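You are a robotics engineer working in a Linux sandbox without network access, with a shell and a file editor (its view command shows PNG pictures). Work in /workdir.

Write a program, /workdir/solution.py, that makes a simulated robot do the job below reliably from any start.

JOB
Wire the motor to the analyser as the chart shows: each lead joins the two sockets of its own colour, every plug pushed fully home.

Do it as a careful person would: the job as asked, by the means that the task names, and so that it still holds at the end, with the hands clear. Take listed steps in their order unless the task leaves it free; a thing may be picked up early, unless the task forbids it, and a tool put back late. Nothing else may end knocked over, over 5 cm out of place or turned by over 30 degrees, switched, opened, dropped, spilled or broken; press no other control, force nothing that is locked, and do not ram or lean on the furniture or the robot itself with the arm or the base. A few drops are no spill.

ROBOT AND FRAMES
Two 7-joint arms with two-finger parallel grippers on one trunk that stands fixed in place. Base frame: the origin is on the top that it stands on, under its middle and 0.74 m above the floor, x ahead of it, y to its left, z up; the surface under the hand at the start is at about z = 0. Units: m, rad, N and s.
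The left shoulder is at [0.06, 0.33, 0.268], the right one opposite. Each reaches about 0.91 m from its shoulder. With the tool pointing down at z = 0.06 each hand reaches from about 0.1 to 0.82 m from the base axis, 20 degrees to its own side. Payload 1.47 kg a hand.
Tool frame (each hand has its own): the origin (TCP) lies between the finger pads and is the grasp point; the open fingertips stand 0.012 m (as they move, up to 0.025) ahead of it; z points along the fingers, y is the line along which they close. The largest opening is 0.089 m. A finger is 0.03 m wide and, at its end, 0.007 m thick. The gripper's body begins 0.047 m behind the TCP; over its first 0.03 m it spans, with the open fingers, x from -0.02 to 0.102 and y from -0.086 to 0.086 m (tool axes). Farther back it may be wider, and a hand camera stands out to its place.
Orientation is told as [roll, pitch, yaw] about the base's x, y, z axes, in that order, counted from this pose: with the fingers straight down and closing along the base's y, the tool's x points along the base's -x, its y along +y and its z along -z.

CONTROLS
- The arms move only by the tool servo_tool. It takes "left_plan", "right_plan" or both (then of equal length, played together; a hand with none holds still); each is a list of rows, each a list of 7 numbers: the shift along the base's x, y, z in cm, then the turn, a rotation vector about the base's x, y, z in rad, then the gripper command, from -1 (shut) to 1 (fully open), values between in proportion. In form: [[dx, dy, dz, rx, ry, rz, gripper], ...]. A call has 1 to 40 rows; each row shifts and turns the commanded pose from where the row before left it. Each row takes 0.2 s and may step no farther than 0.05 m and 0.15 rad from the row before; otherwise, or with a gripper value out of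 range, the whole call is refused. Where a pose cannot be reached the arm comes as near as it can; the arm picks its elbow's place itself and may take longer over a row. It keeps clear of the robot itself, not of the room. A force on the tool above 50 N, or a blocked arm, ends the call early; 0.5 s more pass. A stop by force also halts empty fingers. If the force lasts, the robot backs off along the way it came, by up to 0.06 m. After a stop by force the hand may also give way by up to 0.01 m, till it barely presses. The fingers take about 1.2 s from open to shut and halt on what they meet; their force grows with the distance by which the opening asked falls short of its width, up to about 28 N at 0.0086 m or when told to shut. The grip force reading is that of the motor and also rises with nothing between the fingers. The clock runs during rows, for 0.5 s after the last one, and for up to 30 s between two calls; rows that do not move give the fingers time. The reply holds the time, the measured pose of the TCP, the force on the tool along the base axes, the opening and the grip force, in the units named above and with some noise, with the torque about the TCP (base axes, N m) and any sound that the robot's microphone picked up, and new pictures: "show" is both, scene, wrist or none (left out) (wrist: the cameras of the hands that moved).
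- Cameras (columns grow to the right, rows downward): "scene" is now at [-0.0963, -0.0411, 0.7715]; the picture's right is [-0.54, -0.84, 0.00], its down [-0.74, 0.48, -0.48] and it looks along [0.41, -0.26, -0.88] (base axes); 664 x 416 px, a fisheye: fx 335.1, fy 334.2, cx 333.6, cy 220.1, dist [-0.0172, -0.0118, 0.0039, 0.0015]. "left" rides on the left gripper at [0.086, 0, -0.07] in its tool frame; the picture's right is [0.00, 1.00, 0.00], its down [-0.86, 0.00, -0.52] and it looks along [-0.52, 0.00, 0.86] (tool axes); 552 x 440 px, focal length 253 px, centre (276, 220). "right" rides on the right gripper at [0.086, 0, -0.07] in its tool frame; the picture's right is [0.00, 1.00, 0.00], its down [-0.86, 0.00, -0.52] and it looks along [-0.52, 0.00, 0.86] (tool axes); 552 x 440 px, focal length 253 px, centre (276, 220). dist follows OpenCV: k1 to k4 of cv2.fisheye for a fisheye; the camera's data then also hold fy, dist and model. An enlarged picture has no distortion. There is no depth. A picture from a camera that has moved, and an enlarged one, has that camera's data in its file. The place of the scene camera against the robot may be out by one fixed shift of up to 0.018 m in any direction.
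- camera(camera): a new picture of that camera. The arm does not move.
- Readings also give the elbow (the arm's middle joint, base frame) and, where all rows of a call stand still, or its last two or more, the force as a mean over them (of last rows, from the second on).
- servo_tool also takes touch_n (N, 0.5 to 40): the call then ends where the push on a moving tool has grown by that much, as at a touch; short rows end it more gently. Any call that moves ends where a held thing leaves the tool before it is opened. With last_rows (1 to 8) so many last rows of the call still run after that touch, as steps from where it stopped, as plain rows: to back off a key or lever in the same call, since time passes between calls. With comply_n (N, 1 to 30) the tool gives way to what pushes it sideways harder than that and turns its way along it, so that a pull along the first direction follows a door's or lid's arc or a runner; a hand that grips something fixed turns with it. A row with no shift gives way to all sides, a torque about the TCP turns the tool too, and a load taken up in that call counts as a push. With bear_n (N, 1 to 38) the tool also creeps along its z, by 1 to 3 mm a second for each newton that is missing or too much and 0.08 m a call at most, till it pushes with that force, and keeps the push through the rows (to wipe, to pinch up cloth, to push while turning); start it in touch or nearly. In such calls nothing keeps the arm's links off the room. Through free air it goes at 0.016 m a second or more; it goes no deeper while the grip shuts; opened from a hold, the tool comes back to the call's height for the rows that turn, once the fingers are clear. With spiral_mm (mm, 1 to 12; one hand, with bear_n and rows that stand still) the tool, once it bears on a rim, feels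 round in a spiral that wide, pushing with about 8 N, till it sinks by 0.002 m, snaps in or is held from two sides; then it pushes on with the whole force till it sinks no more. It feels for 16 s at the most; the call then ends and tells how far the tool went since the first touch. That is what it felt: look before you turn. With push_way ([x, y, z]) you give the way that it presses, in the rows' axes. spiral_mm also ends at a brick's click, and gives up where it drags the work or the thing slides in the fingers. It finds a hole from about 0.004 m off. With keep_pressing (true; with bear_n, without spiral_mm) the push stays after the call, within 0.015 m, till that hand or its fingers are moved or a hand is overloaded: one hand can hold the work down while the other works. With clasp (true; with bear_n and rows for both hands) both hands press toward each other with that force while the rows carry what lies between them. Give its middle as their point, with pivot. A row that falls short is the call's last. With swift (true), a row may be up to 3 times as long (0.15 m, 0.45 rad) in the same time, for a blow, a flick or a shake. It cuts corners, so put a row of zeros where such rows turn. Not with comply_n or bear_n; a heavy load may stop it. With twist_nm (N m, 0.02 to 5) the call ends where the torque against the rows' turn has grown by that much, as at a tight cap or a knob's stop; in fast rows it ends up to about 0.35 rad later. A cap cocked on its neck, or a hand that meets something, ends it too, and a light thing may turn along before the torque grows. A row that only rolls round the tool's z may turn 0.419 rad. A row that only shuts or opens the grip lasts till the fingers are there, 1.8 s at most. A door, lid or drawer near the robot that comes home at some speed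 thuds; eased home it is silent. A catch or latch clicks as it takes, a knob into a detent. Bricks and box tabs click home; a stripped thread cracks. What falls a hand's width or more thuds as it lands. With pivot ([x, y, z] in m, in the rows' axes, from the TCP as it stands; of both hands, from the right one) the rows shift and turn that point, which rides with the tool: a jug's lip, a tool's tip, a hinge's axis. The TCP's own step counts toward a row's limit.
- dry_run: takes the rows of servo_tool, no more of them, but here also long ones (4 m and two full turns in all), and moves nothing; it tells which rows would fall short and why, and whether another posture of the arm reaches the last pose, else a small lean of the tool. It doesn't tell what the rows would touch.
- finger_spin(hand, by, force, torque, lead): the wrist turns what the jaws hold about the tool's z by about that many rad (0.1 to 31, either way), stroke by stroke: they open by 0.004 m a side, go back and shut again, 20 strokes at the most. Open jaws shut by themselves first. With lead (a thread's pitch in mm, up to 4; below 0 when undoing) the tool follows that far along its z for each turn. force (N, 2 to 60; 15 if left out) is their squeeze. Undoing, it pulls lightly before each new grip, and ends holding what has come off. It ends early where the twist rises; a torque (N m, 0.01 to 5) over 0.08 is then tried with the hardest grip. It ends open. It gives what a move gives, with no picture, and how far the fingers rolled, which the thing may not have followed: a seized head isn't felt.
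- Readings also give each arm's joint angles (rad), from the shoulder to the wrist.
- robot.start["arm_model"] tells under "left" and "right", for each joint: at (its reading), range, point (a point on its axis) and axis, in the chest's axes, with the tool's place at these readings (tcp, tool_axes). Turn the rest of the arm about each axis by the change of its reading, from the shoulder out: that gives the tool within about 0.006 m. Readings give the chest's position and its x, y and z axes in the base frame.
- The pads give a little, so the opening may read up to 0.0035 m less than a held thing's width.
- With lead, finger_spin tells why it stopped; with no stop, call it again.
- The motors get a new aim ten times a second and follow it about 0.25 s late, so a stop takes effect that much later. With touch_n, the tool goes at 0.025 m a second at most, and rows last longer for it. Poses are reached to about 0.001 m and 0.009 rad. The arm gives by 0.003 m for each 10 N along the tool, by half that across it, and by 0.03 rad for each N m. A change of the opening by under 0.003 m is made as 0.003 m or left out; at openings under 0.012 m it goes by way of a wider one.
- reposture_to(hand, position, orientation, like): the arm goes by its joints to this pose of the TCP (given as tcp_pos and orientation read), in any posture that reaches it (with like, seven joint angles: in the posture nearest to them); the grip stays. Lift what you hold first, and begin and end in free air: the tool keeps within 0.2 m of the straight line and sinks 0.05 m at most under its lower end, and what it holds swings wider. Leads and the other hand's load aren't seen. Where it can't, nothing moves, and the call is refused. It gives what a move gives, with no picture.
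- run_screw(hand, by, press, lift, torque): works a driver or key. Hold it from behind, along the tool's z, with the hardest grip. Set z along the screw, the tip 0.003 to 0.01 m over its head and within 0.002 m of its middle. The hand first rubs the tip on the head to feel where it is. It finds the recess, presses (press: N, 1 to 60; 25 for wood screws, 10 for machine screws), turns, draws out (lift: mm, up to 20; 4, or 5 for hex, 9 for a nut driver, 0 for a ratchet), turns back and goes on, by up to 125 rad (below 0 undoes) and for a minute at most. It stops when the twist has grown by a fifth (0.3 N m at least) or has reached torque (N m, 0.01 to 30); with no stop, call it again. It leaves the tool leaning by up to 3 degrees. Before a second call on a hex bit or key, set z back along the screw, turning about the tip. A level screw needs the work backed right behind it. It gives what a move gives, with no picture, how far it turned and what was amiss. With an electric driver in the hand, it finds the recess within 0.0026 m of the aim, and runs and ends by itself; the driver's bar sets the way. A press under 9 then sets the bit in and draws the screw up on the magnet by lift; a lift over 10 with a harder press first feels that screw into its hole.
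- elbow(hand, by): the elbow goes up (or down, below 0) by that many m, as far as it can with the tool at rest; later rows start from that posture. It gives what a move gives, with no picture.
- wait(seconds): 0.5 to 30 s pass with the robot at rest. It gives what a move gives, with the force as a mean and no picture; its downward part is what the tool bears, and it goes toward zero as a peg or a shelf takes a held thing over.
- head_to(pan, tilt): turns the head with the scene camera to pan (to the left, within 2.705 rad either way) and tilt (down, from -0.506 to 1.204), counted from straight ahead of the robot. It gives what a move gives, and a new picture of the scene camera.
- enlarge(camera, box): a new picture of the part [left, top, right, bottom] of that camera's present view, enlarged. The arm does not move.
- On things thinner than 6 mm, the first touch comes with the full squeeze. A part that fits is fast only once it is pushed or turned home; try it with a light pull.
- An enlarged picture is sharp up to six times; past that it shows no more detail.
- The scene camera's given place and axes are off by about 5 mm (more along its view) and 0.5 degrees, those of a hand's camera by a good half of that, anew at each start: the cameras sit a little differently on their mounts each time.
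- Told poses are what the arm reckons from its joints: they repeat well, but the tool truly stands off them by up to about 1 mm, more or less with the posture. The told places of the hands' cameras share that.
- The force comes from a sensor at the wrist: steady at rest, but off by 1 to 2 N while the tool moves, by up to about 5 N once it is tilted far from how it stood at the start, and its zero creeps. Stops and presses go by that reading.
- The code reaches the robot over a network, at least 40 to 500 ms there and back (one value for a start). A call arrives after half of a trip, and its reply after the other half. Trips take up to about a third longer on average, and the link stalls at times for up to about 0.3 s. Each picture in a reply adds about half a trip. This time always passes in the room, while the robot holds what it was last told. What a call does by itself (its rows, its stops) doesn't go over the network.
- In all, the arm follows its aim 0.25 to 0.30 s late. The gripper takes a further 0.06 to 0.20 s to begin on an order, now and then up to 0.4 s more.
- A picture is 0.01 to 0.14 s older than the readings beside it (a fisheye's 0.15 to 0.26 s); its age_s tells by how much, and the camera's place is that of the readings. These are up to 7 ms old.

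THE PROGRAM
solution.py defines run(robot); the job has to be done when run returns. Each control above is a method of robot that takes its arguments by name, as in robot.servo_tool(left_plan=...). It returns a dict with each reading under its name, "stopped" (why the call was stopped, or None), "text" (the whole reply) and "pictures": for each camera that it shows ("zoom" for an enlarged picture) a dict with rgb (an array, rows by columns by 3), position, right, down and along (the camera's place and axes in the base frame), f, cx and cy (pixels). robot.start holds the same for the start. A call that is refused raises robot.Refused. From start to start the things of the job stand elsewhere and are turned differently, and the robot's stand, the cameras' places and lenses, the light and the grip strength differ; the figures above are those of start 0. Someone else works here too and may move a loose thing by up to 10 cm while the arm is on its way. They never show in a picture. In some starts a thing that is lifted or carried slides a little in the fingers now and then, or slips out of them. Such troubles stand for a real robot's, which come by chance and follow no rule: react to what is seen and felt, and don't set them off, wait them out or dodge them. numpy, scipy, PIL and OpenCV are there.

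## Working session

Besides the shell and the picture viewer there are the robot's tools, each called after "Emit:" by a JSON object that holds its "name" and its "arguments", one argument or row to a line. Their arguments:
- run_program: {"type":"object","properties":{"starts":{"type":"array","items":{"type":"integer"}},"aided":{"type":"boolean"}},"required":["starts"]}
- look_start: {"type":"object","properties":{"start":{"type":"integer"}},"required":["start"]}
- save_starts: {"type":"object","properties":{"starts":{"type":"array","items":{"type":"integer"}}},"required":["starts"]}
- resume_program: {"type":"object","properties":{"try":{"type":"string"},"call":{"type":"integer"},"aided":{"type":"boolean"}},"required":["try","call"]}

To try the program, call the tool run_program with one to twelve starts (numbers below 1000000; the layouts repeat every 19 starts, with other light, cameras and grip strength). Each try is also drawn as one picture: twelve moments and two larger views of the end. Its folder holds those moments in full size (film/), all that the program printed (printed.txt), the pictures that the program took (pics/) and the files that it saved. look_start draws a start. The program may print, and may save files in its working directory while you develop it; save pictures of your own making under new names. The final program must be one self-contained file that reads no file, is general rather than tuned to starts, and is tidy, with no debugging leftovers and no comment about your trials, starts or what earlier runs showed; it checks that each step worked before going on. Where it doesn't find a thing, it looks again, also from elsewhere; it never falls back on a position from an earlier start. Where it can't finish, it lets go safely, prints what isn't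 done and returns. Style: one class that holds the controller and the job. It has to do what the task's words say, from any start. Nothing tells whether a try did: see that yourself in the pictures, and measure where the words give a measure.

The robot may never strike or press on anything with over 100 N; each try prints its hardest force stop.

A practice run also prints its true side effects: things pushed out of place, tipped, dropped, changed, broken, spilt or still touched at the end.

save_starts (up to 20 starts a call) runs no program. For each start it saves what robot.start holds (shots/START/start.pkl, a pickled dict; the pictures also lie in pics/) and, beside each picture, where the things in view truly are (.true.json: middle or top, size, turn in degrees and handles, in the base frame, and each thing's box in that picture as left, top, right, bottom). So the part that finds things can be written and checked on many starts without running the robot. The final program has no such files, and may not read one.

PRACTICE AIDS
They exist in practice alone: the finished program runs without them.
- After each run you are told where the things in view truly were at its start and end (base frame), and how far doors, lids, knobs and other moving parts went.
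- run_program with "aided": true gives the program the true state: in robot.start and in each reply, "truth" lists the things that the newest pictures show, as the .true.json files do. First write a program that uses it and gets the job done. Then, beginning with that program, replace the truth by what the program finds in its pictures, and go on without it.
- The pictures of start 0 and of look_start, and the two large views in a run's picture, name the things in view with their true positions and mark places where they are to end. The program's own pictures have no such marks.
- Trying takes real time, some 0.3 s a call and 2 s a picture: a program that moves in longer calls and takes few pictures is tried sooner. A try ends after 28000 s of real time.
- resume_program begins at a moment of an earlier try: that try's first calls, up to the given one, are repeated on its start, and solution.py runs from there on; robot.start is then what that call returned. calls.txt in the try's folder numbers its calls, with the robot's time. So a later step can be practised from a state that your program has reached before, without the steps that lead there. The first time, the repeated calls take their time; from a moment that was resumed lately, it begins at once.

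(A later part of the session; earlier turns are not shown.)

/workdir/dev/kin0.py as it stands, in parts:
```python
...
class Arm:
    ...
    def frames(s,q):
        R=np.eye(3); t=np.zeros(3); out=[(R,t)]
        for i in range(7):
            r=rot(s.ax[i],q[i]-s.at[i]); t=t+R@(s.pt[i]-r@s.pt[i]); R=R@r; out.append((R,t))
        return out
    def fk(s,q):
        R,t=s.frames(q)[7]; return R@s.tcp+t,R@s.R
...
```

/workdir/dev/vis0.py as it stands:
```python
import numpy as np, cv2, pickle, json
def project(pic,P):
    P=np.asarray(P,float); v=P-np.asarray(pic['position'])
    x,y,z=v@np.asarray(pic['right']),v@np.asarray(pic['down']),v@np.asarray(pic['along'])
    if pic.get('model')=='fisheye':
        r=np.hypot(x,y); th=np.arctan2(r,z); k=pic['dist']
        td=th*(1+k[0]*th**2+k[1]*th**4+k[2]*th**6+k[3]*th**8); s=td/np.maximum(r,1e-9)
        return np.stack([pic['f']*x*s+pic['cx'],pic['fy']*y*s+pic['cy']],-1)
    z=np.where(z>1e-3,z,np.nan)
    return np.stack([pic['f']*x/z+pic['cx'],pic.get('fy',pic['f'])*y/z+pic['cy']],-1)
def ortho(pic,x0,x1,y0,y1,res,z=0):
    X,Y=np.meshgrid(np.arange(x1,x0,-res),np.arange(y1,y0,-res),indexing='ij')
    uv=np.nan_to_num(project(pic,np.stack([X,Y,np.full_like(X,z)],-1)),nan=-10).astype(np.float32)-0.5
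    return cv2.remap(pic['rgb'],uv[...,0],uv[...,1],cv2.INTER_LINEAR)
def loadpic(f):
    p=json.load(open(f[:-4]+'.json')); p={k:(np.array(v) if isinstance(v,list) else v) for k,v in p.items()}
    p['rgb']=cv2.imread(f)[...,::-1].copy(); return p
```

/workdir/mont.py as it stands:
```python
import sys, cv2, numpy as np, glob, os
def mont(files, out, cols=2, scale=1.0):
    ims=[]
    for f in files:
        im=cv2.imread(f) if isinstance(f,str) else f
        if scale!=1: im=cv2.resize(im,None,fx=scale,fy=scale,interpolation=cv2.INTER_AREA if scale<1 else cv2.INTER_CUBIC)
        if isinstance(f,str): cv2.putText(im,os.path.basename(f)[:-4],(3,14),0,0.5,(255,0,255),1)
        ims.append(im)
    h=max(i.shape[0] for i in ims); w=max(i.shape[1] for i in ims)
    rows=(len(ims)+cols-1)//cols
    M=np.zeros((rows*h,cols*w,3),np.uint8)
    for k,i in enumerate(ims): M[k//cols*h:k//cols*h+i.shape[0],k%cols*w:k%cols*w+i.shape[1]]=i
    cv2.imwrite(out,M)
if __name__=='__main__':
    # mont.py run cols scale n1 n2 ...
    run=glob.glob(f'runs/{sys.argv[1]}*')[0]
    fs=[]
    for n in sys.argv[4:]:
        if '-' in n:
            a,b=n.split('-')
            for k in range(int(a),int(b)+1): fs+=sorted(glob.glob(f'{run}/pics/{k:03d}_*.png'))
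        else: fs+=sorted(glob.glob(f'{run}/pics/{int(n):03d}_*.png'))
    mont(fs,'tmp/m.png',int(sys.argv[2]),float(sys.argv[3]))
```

View /workdir/tmp/m.png

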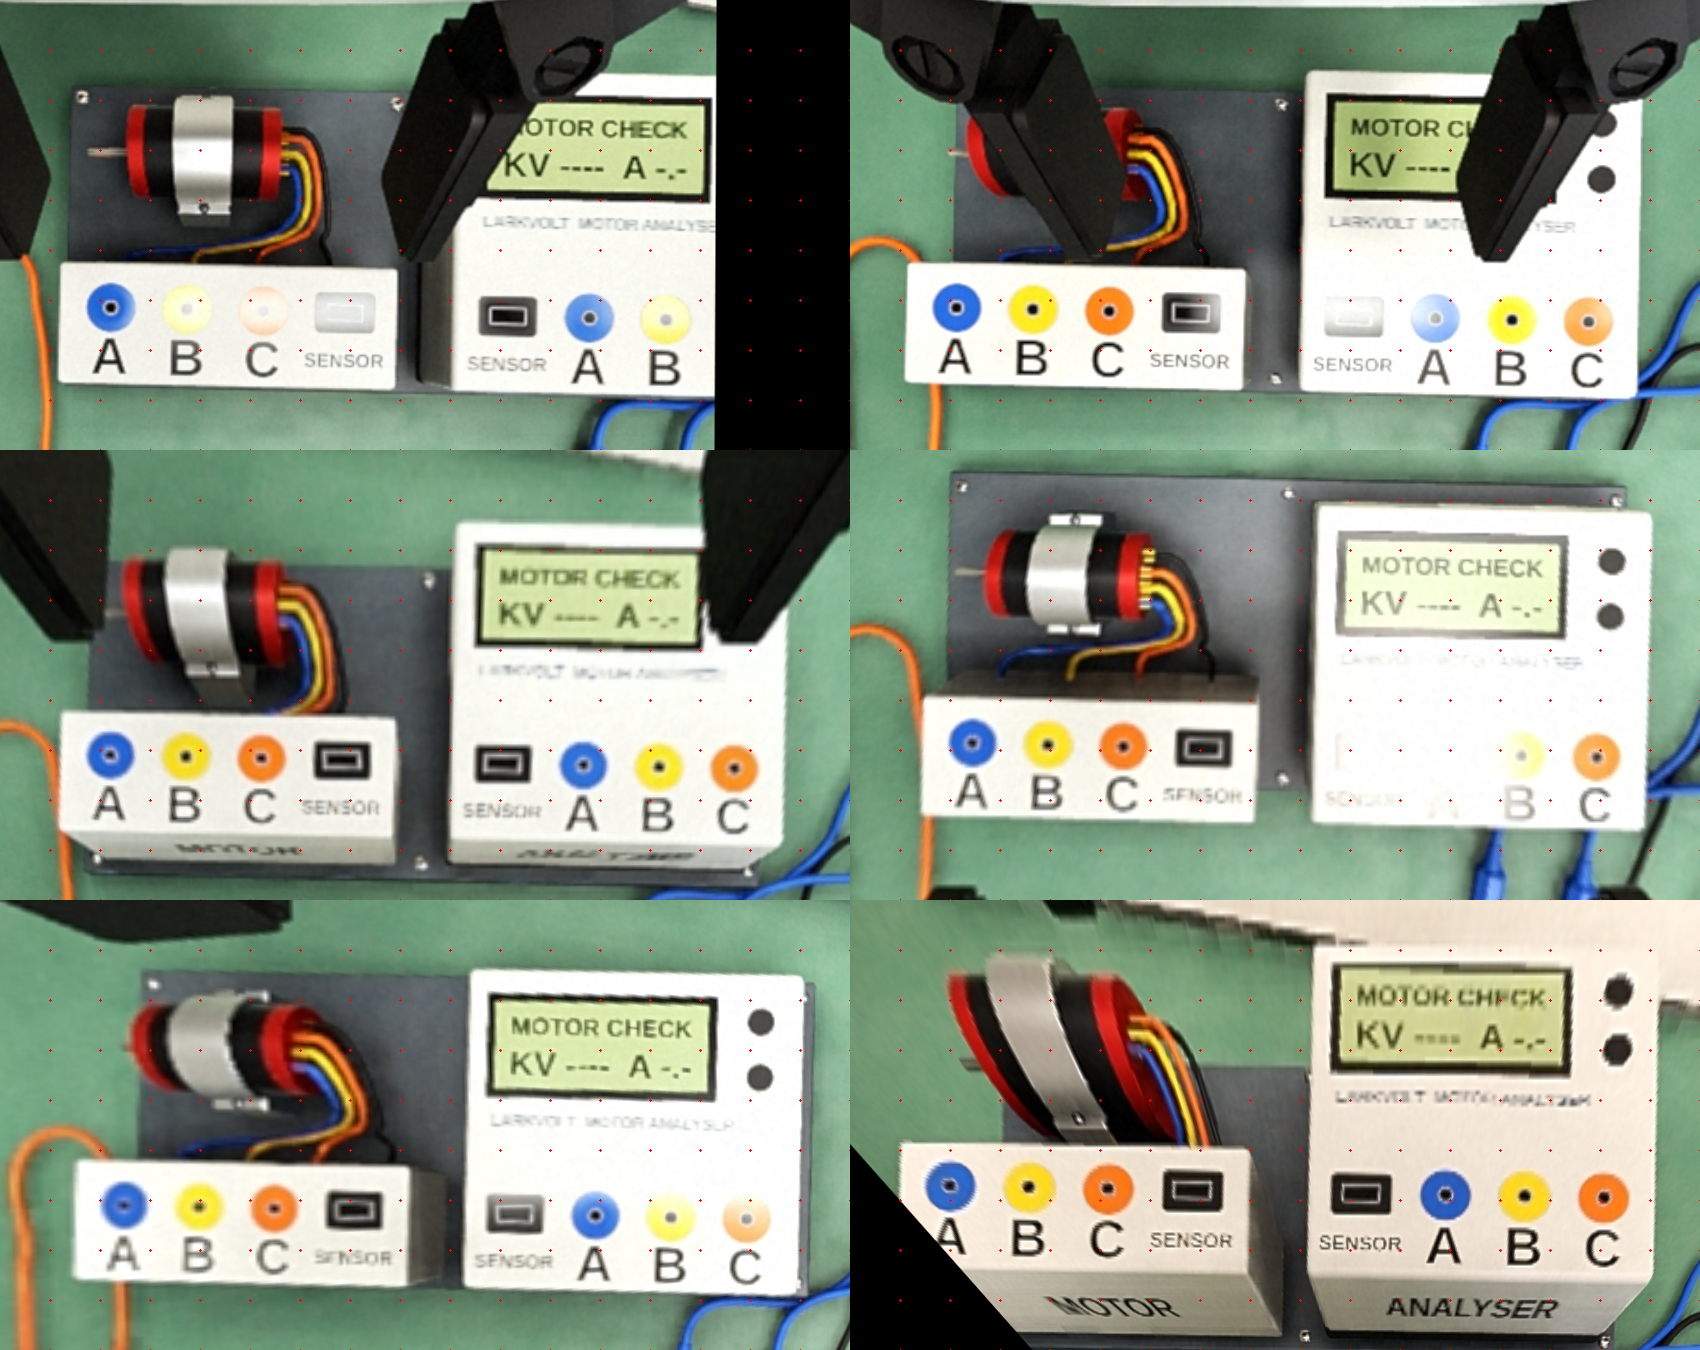

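```bash
cd /workdir; cat > tmp/ba.py <<'EOF'
import sys; sys.path.insert(0,'dev')
from vis0 import *
from scipy.optimize import least_squares
from scipy.spatial.transform import Rotation as Rot
import glob
np.set_printoptions(precision=4,suppress=True,linewidth=150)
ys=[0.125,0.095,0.065,0.033,-0.031,-0.063,-0.093,-0.123]
G=np.array([[0.335+0.017*y,-0.053+y,0.04] for y in ys]+[[0.405,-0.187,0.04],[0.385,-0.187,0.04]])
kind='byokkbyokk'
obs=[];pics=[]
for f in sorted(glob.glob('runs/00[23]_start0/pics/*_left.png')+glob.glob('runs/00[23]_start0/pics/*_right.png')):
    if '/000_' in f: continue
    p=loadpic(f); h=0 if 'left' in f else 1
    for k,g in enumerate(G):
        r=0.0002;w=0.02
        uv=project(p,g)
        if not(20<uv[0]<530 and 20<uv[1]<400): continue
        im=ortho(p,g[0]-w,g[0]+w,g[1]-w,g[1]+w,r,z=0.04).astype(float)
        white=np.percentile(im.reshape(-1,3),80,axis=0); n=im/white
        d=1-n.min(2); m=(d>0.4).astype(np.uint8)
        cs,_=cv2.findContours(m,cv2.RETR_EXTERNAL,cv2.CHAIN_APPROX_NONE)
        for c in cs:
            a=cv2.contourArea(c)*r*r*1e6
            want=85 if k>7 else 330 if kind[k]=='k' else 270
            M=cv2.moments(c)
            if abs(a/want-1)<0.22:
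                cx,cy=M['m10']/M['m00'],M['m01']/M['m00']
                if np.hypot(cx-100,cy-100)*r>0.009: continue
                if cv2.contourArea(cv2.convexHull(c))>1.04*cv2.contourArea(c): continue
                P=np.array([g[0]+w-cy*r,g[1]+w-cx*r,0.04]); obs.append((len(pics),h,k,project(p,P),a))
    pics.append(p)
print(len(obs),[np.median([o[4] for o in obs if o[2]==k]) for k in range(10)])
def cam(p,e):
    A=np.array([p['right'],p['down'],p['along']]).T; B=A@Rot.from_rotvec(e[3:]).as_matrix()
    return dict(p,position=p['position']+A@e[:3],right=B[:,0],down=B[:,1],along=B[:,2])
def res(x):
    e=x[:12].reshape(2,6); P=x[12:].reshape(-1,3); cc={}
    out=[]
    for i,h,k,uv,a in obs:
        if i not in cc: cc[i]=cam(pics[i],e[h])
        out+=list(project(cc[i],P[k])-uv)
    return np.r_[out,(e/[.01,.01,.01,.02,.02,.02]).ravel()*0.3]
s=least_squares(res,np.r_[np.zeros(12),G.ravel()],loss='soft_l1',f_scale=0.5)
print(s.x[:12].reshape(2,6)); P=s.x[12:].reshape(-1,3); print(P); print(np.std(res(s.x)))
d=P[0]-P[7]; yaw=np.arctan2(-d[0],d[1]); print(np.degrees(yaw)); c=np.array([0.375,-0.053,0])
print((P-c)@Rot.from_rotvec([0,0,yaw]).as_matrix())
EOF
python3 tmp/ba.py
```

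```text
106 [np.float64(266.96000000000004), np.float64(266.88), np.float64(276.78000000000003), np.float64(357.84000000000003), np.float64(345.54), np.float64(276.58000000000004), np.float64(288.2), np.float64(289.81), np.float64(82.18), np.float64(83.17000000000002)]
[[-0.0029  0.0037 -0.0026 -0.0005  0.0005 -0.003 ]
 [ 0.0001 -0.0002  0.0022 -0.0008  0.0026 -0.0023]]
[[ 0.3406  0.073   0.0444]
 [ 0.3398  0.0434  0.0435]
 [ 0.3394  0.0129  0.0438]
 [ 0.3386 -0.0198  0.0441]
 [ 0.3377 -0.0844  0.0442]
 [ 0.3367 -0.1162  0.0446]
 [ 0.3362 -0.1464  0.0447]
 [ 0.3357 -0.1763  0.0446]
 [ 0.414  -0.1817  0.045 ]
 [ 0.392  -0.1813  0.0449]]
0.500998941676499
-1.1205142614512407
[[-0.0369  0.1253  0.0444]
 [-0.0371  0.0957  0.0435]
 [-0.0369  0.0652  0.0438]
 [-0.037   0.0325  0.0441]
 [-0.0367 -0.0321  0.0442]
 [-0.037  -0.064   0.0446]
 [-0.037  -0.0941  0.0447]
 [-0.0369 -0.1241  0.0446]
 [ 0.0415 -0.128   0.045 ]
 [ 0.0195 -0.1279  0.0449]]
```

```bash
cd /workdir; cat > tmp/a.py <<'EOF'
import sys; sys.path.insert(0,'dev')
from kin0 import *; from lib0 import ori
np.set_printoptions(precision=3,suppress=True,linewidth=150)
d=pickle.load(open(f'shots/0/start.pkl','rb'))
def jac(a,q):
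    fr=a.frames(q); p,R=a.fk(q); J=np.zeros((6,7))
    for i in range(7):
        ax=fr[i][0]@a.ax[i]; pt=fr[i][0]@a.pt[i]+fr[i][1]; J[:3,i]=np.cross(ax,p-pt); J[3:,i]=ax
    return J,p,R
def track(a,q,p1,R1,n=40):
    q=np.array(q,float); p0,R0=a.fk(q); w=Rot.from_matrix(R1@R0.T).as_rotvec()
    for k in range(1,n+1):
        pt=p0+(p1-p0)*k/n; Rt=Rot.from_rotvec(w*k/n).as_matrix()@R0
        for it in range(2):
            J,p,R=jac(a,q); e=np.r_[pt-p,Rot.from_matrix(Rt@R.T).as_rotvec()]
            q+=J.T@np.linalg.solve(J@J.T+1e-6*np.eye(6),e)
    return q
for run in ('003','004'):
  last={h:d[h+'_joint angles'] for h in('left','right')}
  for tag,r in pickle.load(open(f'runs/{run}_start0/log.pkl','rb')):
    if tag in('left','right'):
        a=Arm(d,tag); q1=np.array(r[tag+'_joint angles']); q=track(a,last[tag],np.array(r[tag+'_tcp_pos']),ori(*r[tag+'_orientation']))
        if np.abs(q1-last[tag]).max()>0.2: print(tag,q1,'step %.2f'%np.abs(q1-last[tag]).max(),'err',q-q1)
        last[tag]=q1
EOF
python3 tmp/a.py
```

```text
right [ 0.806 -0.995 -0.665  2.389 -0.545  1.623 -2.772] step 0.47 err [ 0.001  0.001  0.001  0.001  0.001  0.001 -0.   ]
left [ 0.658 -0.002  0.318  2.098  0.087  1.107 -2.206] step 0.42 err [ 0.005  0.001 -0.005 -0.    -0.    -0.     0.001]
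left [ 0.658  0.028  0.323  2.082  0.11   1.009 -1.421] step 0.78 err [ 0.008  0.001 -0.007  0.001 -0.001 -0.     0.001]
left [ 0.667  0.068  0.304  2.053  0.04   0.944 -0.597] step 0.82 err [ 0.006 -0.001 -0.006 -0.     0.001 -0.001  0.001]
left [ 0.677  0.073  0.265  2.049 -0.051  0.92   0.232] step 0.83 err [ 0.008  0.002 -0.006 -0.002  0.001  0.002 -0.001]
left [ 0.684  0.054  0.236  2.063 -0.117  0.97   0.983] step 0.75 err [ 0.007  0.001 -0.006 -0.001 -0.    -0.     0.001]
left [ 0.796 -0.347  0.188  2.639 -0.14   0.368  0.363] step 0.62 err [ 0.01   0.002 -0.011 -0.    -0.005  0.001  0.003]
left [ 1.466 -0.536 -0.709  2.882  0.126  0.033 -0.604] step 0.97 err [-0.    -0.002 -0.005  0.001 -0.028 -0.001  0.023]
right [ 1.204 -0.337 -0.38   2.407 -0.051  1.121 -2.264] step 0.66 err [ 0.032 -0.005 -0.031  0.001 -0.012  0.     0.01 ]
right [ 1.134 -0.339 -0.33   2.431 -0.023  1.063 -1.986] step 0.23 err [ 0.009 -0.002 -0.008  0.002 -0.004 -0.002  0.005]
right [ 0.614 -0.695  0.236  2.878  0.239  0.456 -0.094] step 1.71 err [ 0.008  0.002 -0.01  -0.001 -0.013 -0.     0.008]
right [ 1.096 -0.909 -1.037  2.927  0.241  0.555 -1.538] step 1.44 err [ 0.    -0.001 -0.002  0.001 -0.005  0.001  0.002]
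right [ 1.77  -0.433 -1.203  2.309  0.101  1.079 -1.775] step 0.67 err [-0.009  0.013  0.007 -0.002  0.015  0.002 -0.013]
right [ 1.311 -0.923 -0.77   2.475 -0.595  1.452 -2.279] step 0.70 err [ 0.009 -0.007 -0.003 -0.001 -0.006  0.006  0.007]
right [ 1.164 -1.497 -0.775  2.829 -0.948  1.251 -2.786] step 0.57 err [-0.001 -0.001  0.001  0.001  0.001 -0.    -0.   ]
right [ 2.023 -2.016 -0.824  2.581 -1.19   1.408 -3.06 ] step 0.86 err [-0.332  0.382 -0.123  0.044  0.302 -0.401 -0.21 ]
right [ 0.953 -0.724 -0.546  2.505 -0.365  1.304 -2.517] step 0.35 err [ 0.007 -0.002 -0.005 -0.003 -0.004  0.003  0.004]
left [ 0.492 -0.243  0.124  2.316  0.03   1.07  -2.543] step 0.32 err [ 0.001 -0.001 -0.     0.    -0.001  0.     0.001]
right [ 2.023 -2.021 -0.71   2.569 -1.115  1.517 -3.063] step 1.30 err [-0.622  0.611 -0.118  0.085  0.618 -0.598 -0.49 ]
left [ 0.326 -0.251  0.279  2.316  0.075  1.07  -1.014] step 1.53 err [-0.008 -0.001  0.007  0.     0.003  0.001 -0.002]
right [ 1.719 -1.312 -0.881  2.423 -0.873  1.784 -1.967] step 1.10 err [ 0.052 -0.058  0.003 -0.008 -0.031  0.055  0.039]
left [ 0.443 -0.442 -0.052  2.403 -0.019  1.176 -2.436] step 1.42 err [-0.007  0.001  0.006 -0.     0.002  0.001 -0.003]
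right [ 1.929 -0.782 -0.305  2.169  0.15   1.382 -0.836] step 1.13 err [ 0.007 -0.    -0.004  0.    -0.003 -0.     0.005]
right [ 1.719 -1.318 -0.881  2.424 -0.869  1.789 -1.965] step 1.13 err [-0.002  0.005 -0.    -0.001  0.002 -0.003 -0.004]
right [ 0.361 -0.592 -0.049  2.508 -0.028  1.229 -2.817] step 1.44 err [ 1.469 -0.793 -0.836 -0.105 -0.883  0.631  0.927]
right [ 0.356 -0.492 -0.093  2.735 -0.049  0.894 -2.836] step 0.34 err [-0.011  0.002  0.011 -0.001  0.008  0.    -0.005]
right [ 0.344 -0.613 -0.061  2.525 -0.04   1.223 -2.833] step 0.33 err [ 0.013  0.    -0.012 -0.001 -0.006  0.002  0.006]
```

```bash
cd /workdir; cat > tmp/a.py <<'EOF'
import sys; sys.path.insert(0,'dev')
from kin0 import *; from vis0 import *
from mont import mont
d=pickle.load(open(f'shots/0/start.pkl','rb'))
# link, a, b, r (right arm, from the shoulder, zero posture)
CAPS=[(0,(0,0,-0.26),(0,0,-0.12),0.05),
(1,(0,0,-0.09),(0,0,0),0.052),(1,(0,0,0),(0,0.05,0),0.05),
(2,(0,0.09,0),(0,0.09,0.11),0.052),(2,(0,0.09,0.12),(0,0,0.14),0.05),(2,(0,0,0.14),(0,0,0.2),0.048),
(3,(0,0,0.2),(0.0525,0,0.293),0.05),(3,(0.0525,0,0.293),(0.0525,-0.04,0.293),0.046),
(4,(0.0525,-0.07,0.293),(-0.025,-0.06,0.39),0.048),(4,(-0.025,-0.06,0.39),(-0.025,0,0.44),0.045),
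(5,(-0.025,0,0.44),(-0.025,0,0.53),0.042),(5,(-0.025,0,0.53),(-0.025,0.05,0.6355),0.042),
(6,(-0.025,0,0.6355),(-0.101,0,0.62),0.042),(6,(-0.101,0,0.62),(-0.101,0,0.73),0.042)]
def draw(pic,st):
    im=pic['rgb'][...,::-1].copy(); im=(255*(im/255.)**2.2).astype(np.uint8)
    im=cv2.resize(im,None,fx=1.5,fy=1.5)
    for h in('left','right'):
        a=Arm(d,h); fr=a.frames(st[h+'_joint angles']); m=np.array([1,-1 if h=='left' else 1,1])
        for l,p,q,r in CAPS:
            for t in np.linspace(0,1,3):
                c=a.pt[0]+m*(np.array(p)*(1-t)+np.array(q)*t); c=fr[l][0]@c+fr[l][1]
                v=c-pic['position']; n=np.linalg.norm(v)
                if n<0.2: continue
                v/=n; e1=np.cross(v,[0.1,0.2,1]); e1/=np.linalg.norm(e1); e2=np.cross(v,e1); an=np.linspace(0,6.283,24)[:,None]
                uv=project(pic,c+r*(np.cos(an)*e1+np.sin(an)*e2))*1.5
                if np.isfinite(uv).all() and np.abs(uv).max()<3000: cv2.polylines(im,[uv.astype(np.int32)],True,[(0,0,255),(0,200,0),(255,0,0)][l%3],1)
    return im
ims=[]
for i in (7,10):
    s=pickle.load(open(f'shots/{i}/start.pkl','rb')); ims.append(draw(s['pictures']['scene'],s))
log=pickle.load(open('runs/003_start0/log.pkl','rb')); ims.append(draw(log[-1][1]['pictures']['scene'],log[-1][1]))
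log=pickle.load(open('runs/004_start0/log.pkl','rb')); ims.append(draw(log[2][1]['pictures']['right'],log[2][1]))
mont(ims,'tmp/m.png',2)
EOF
python3 tmp/a.py
```

```text
(no output)
```

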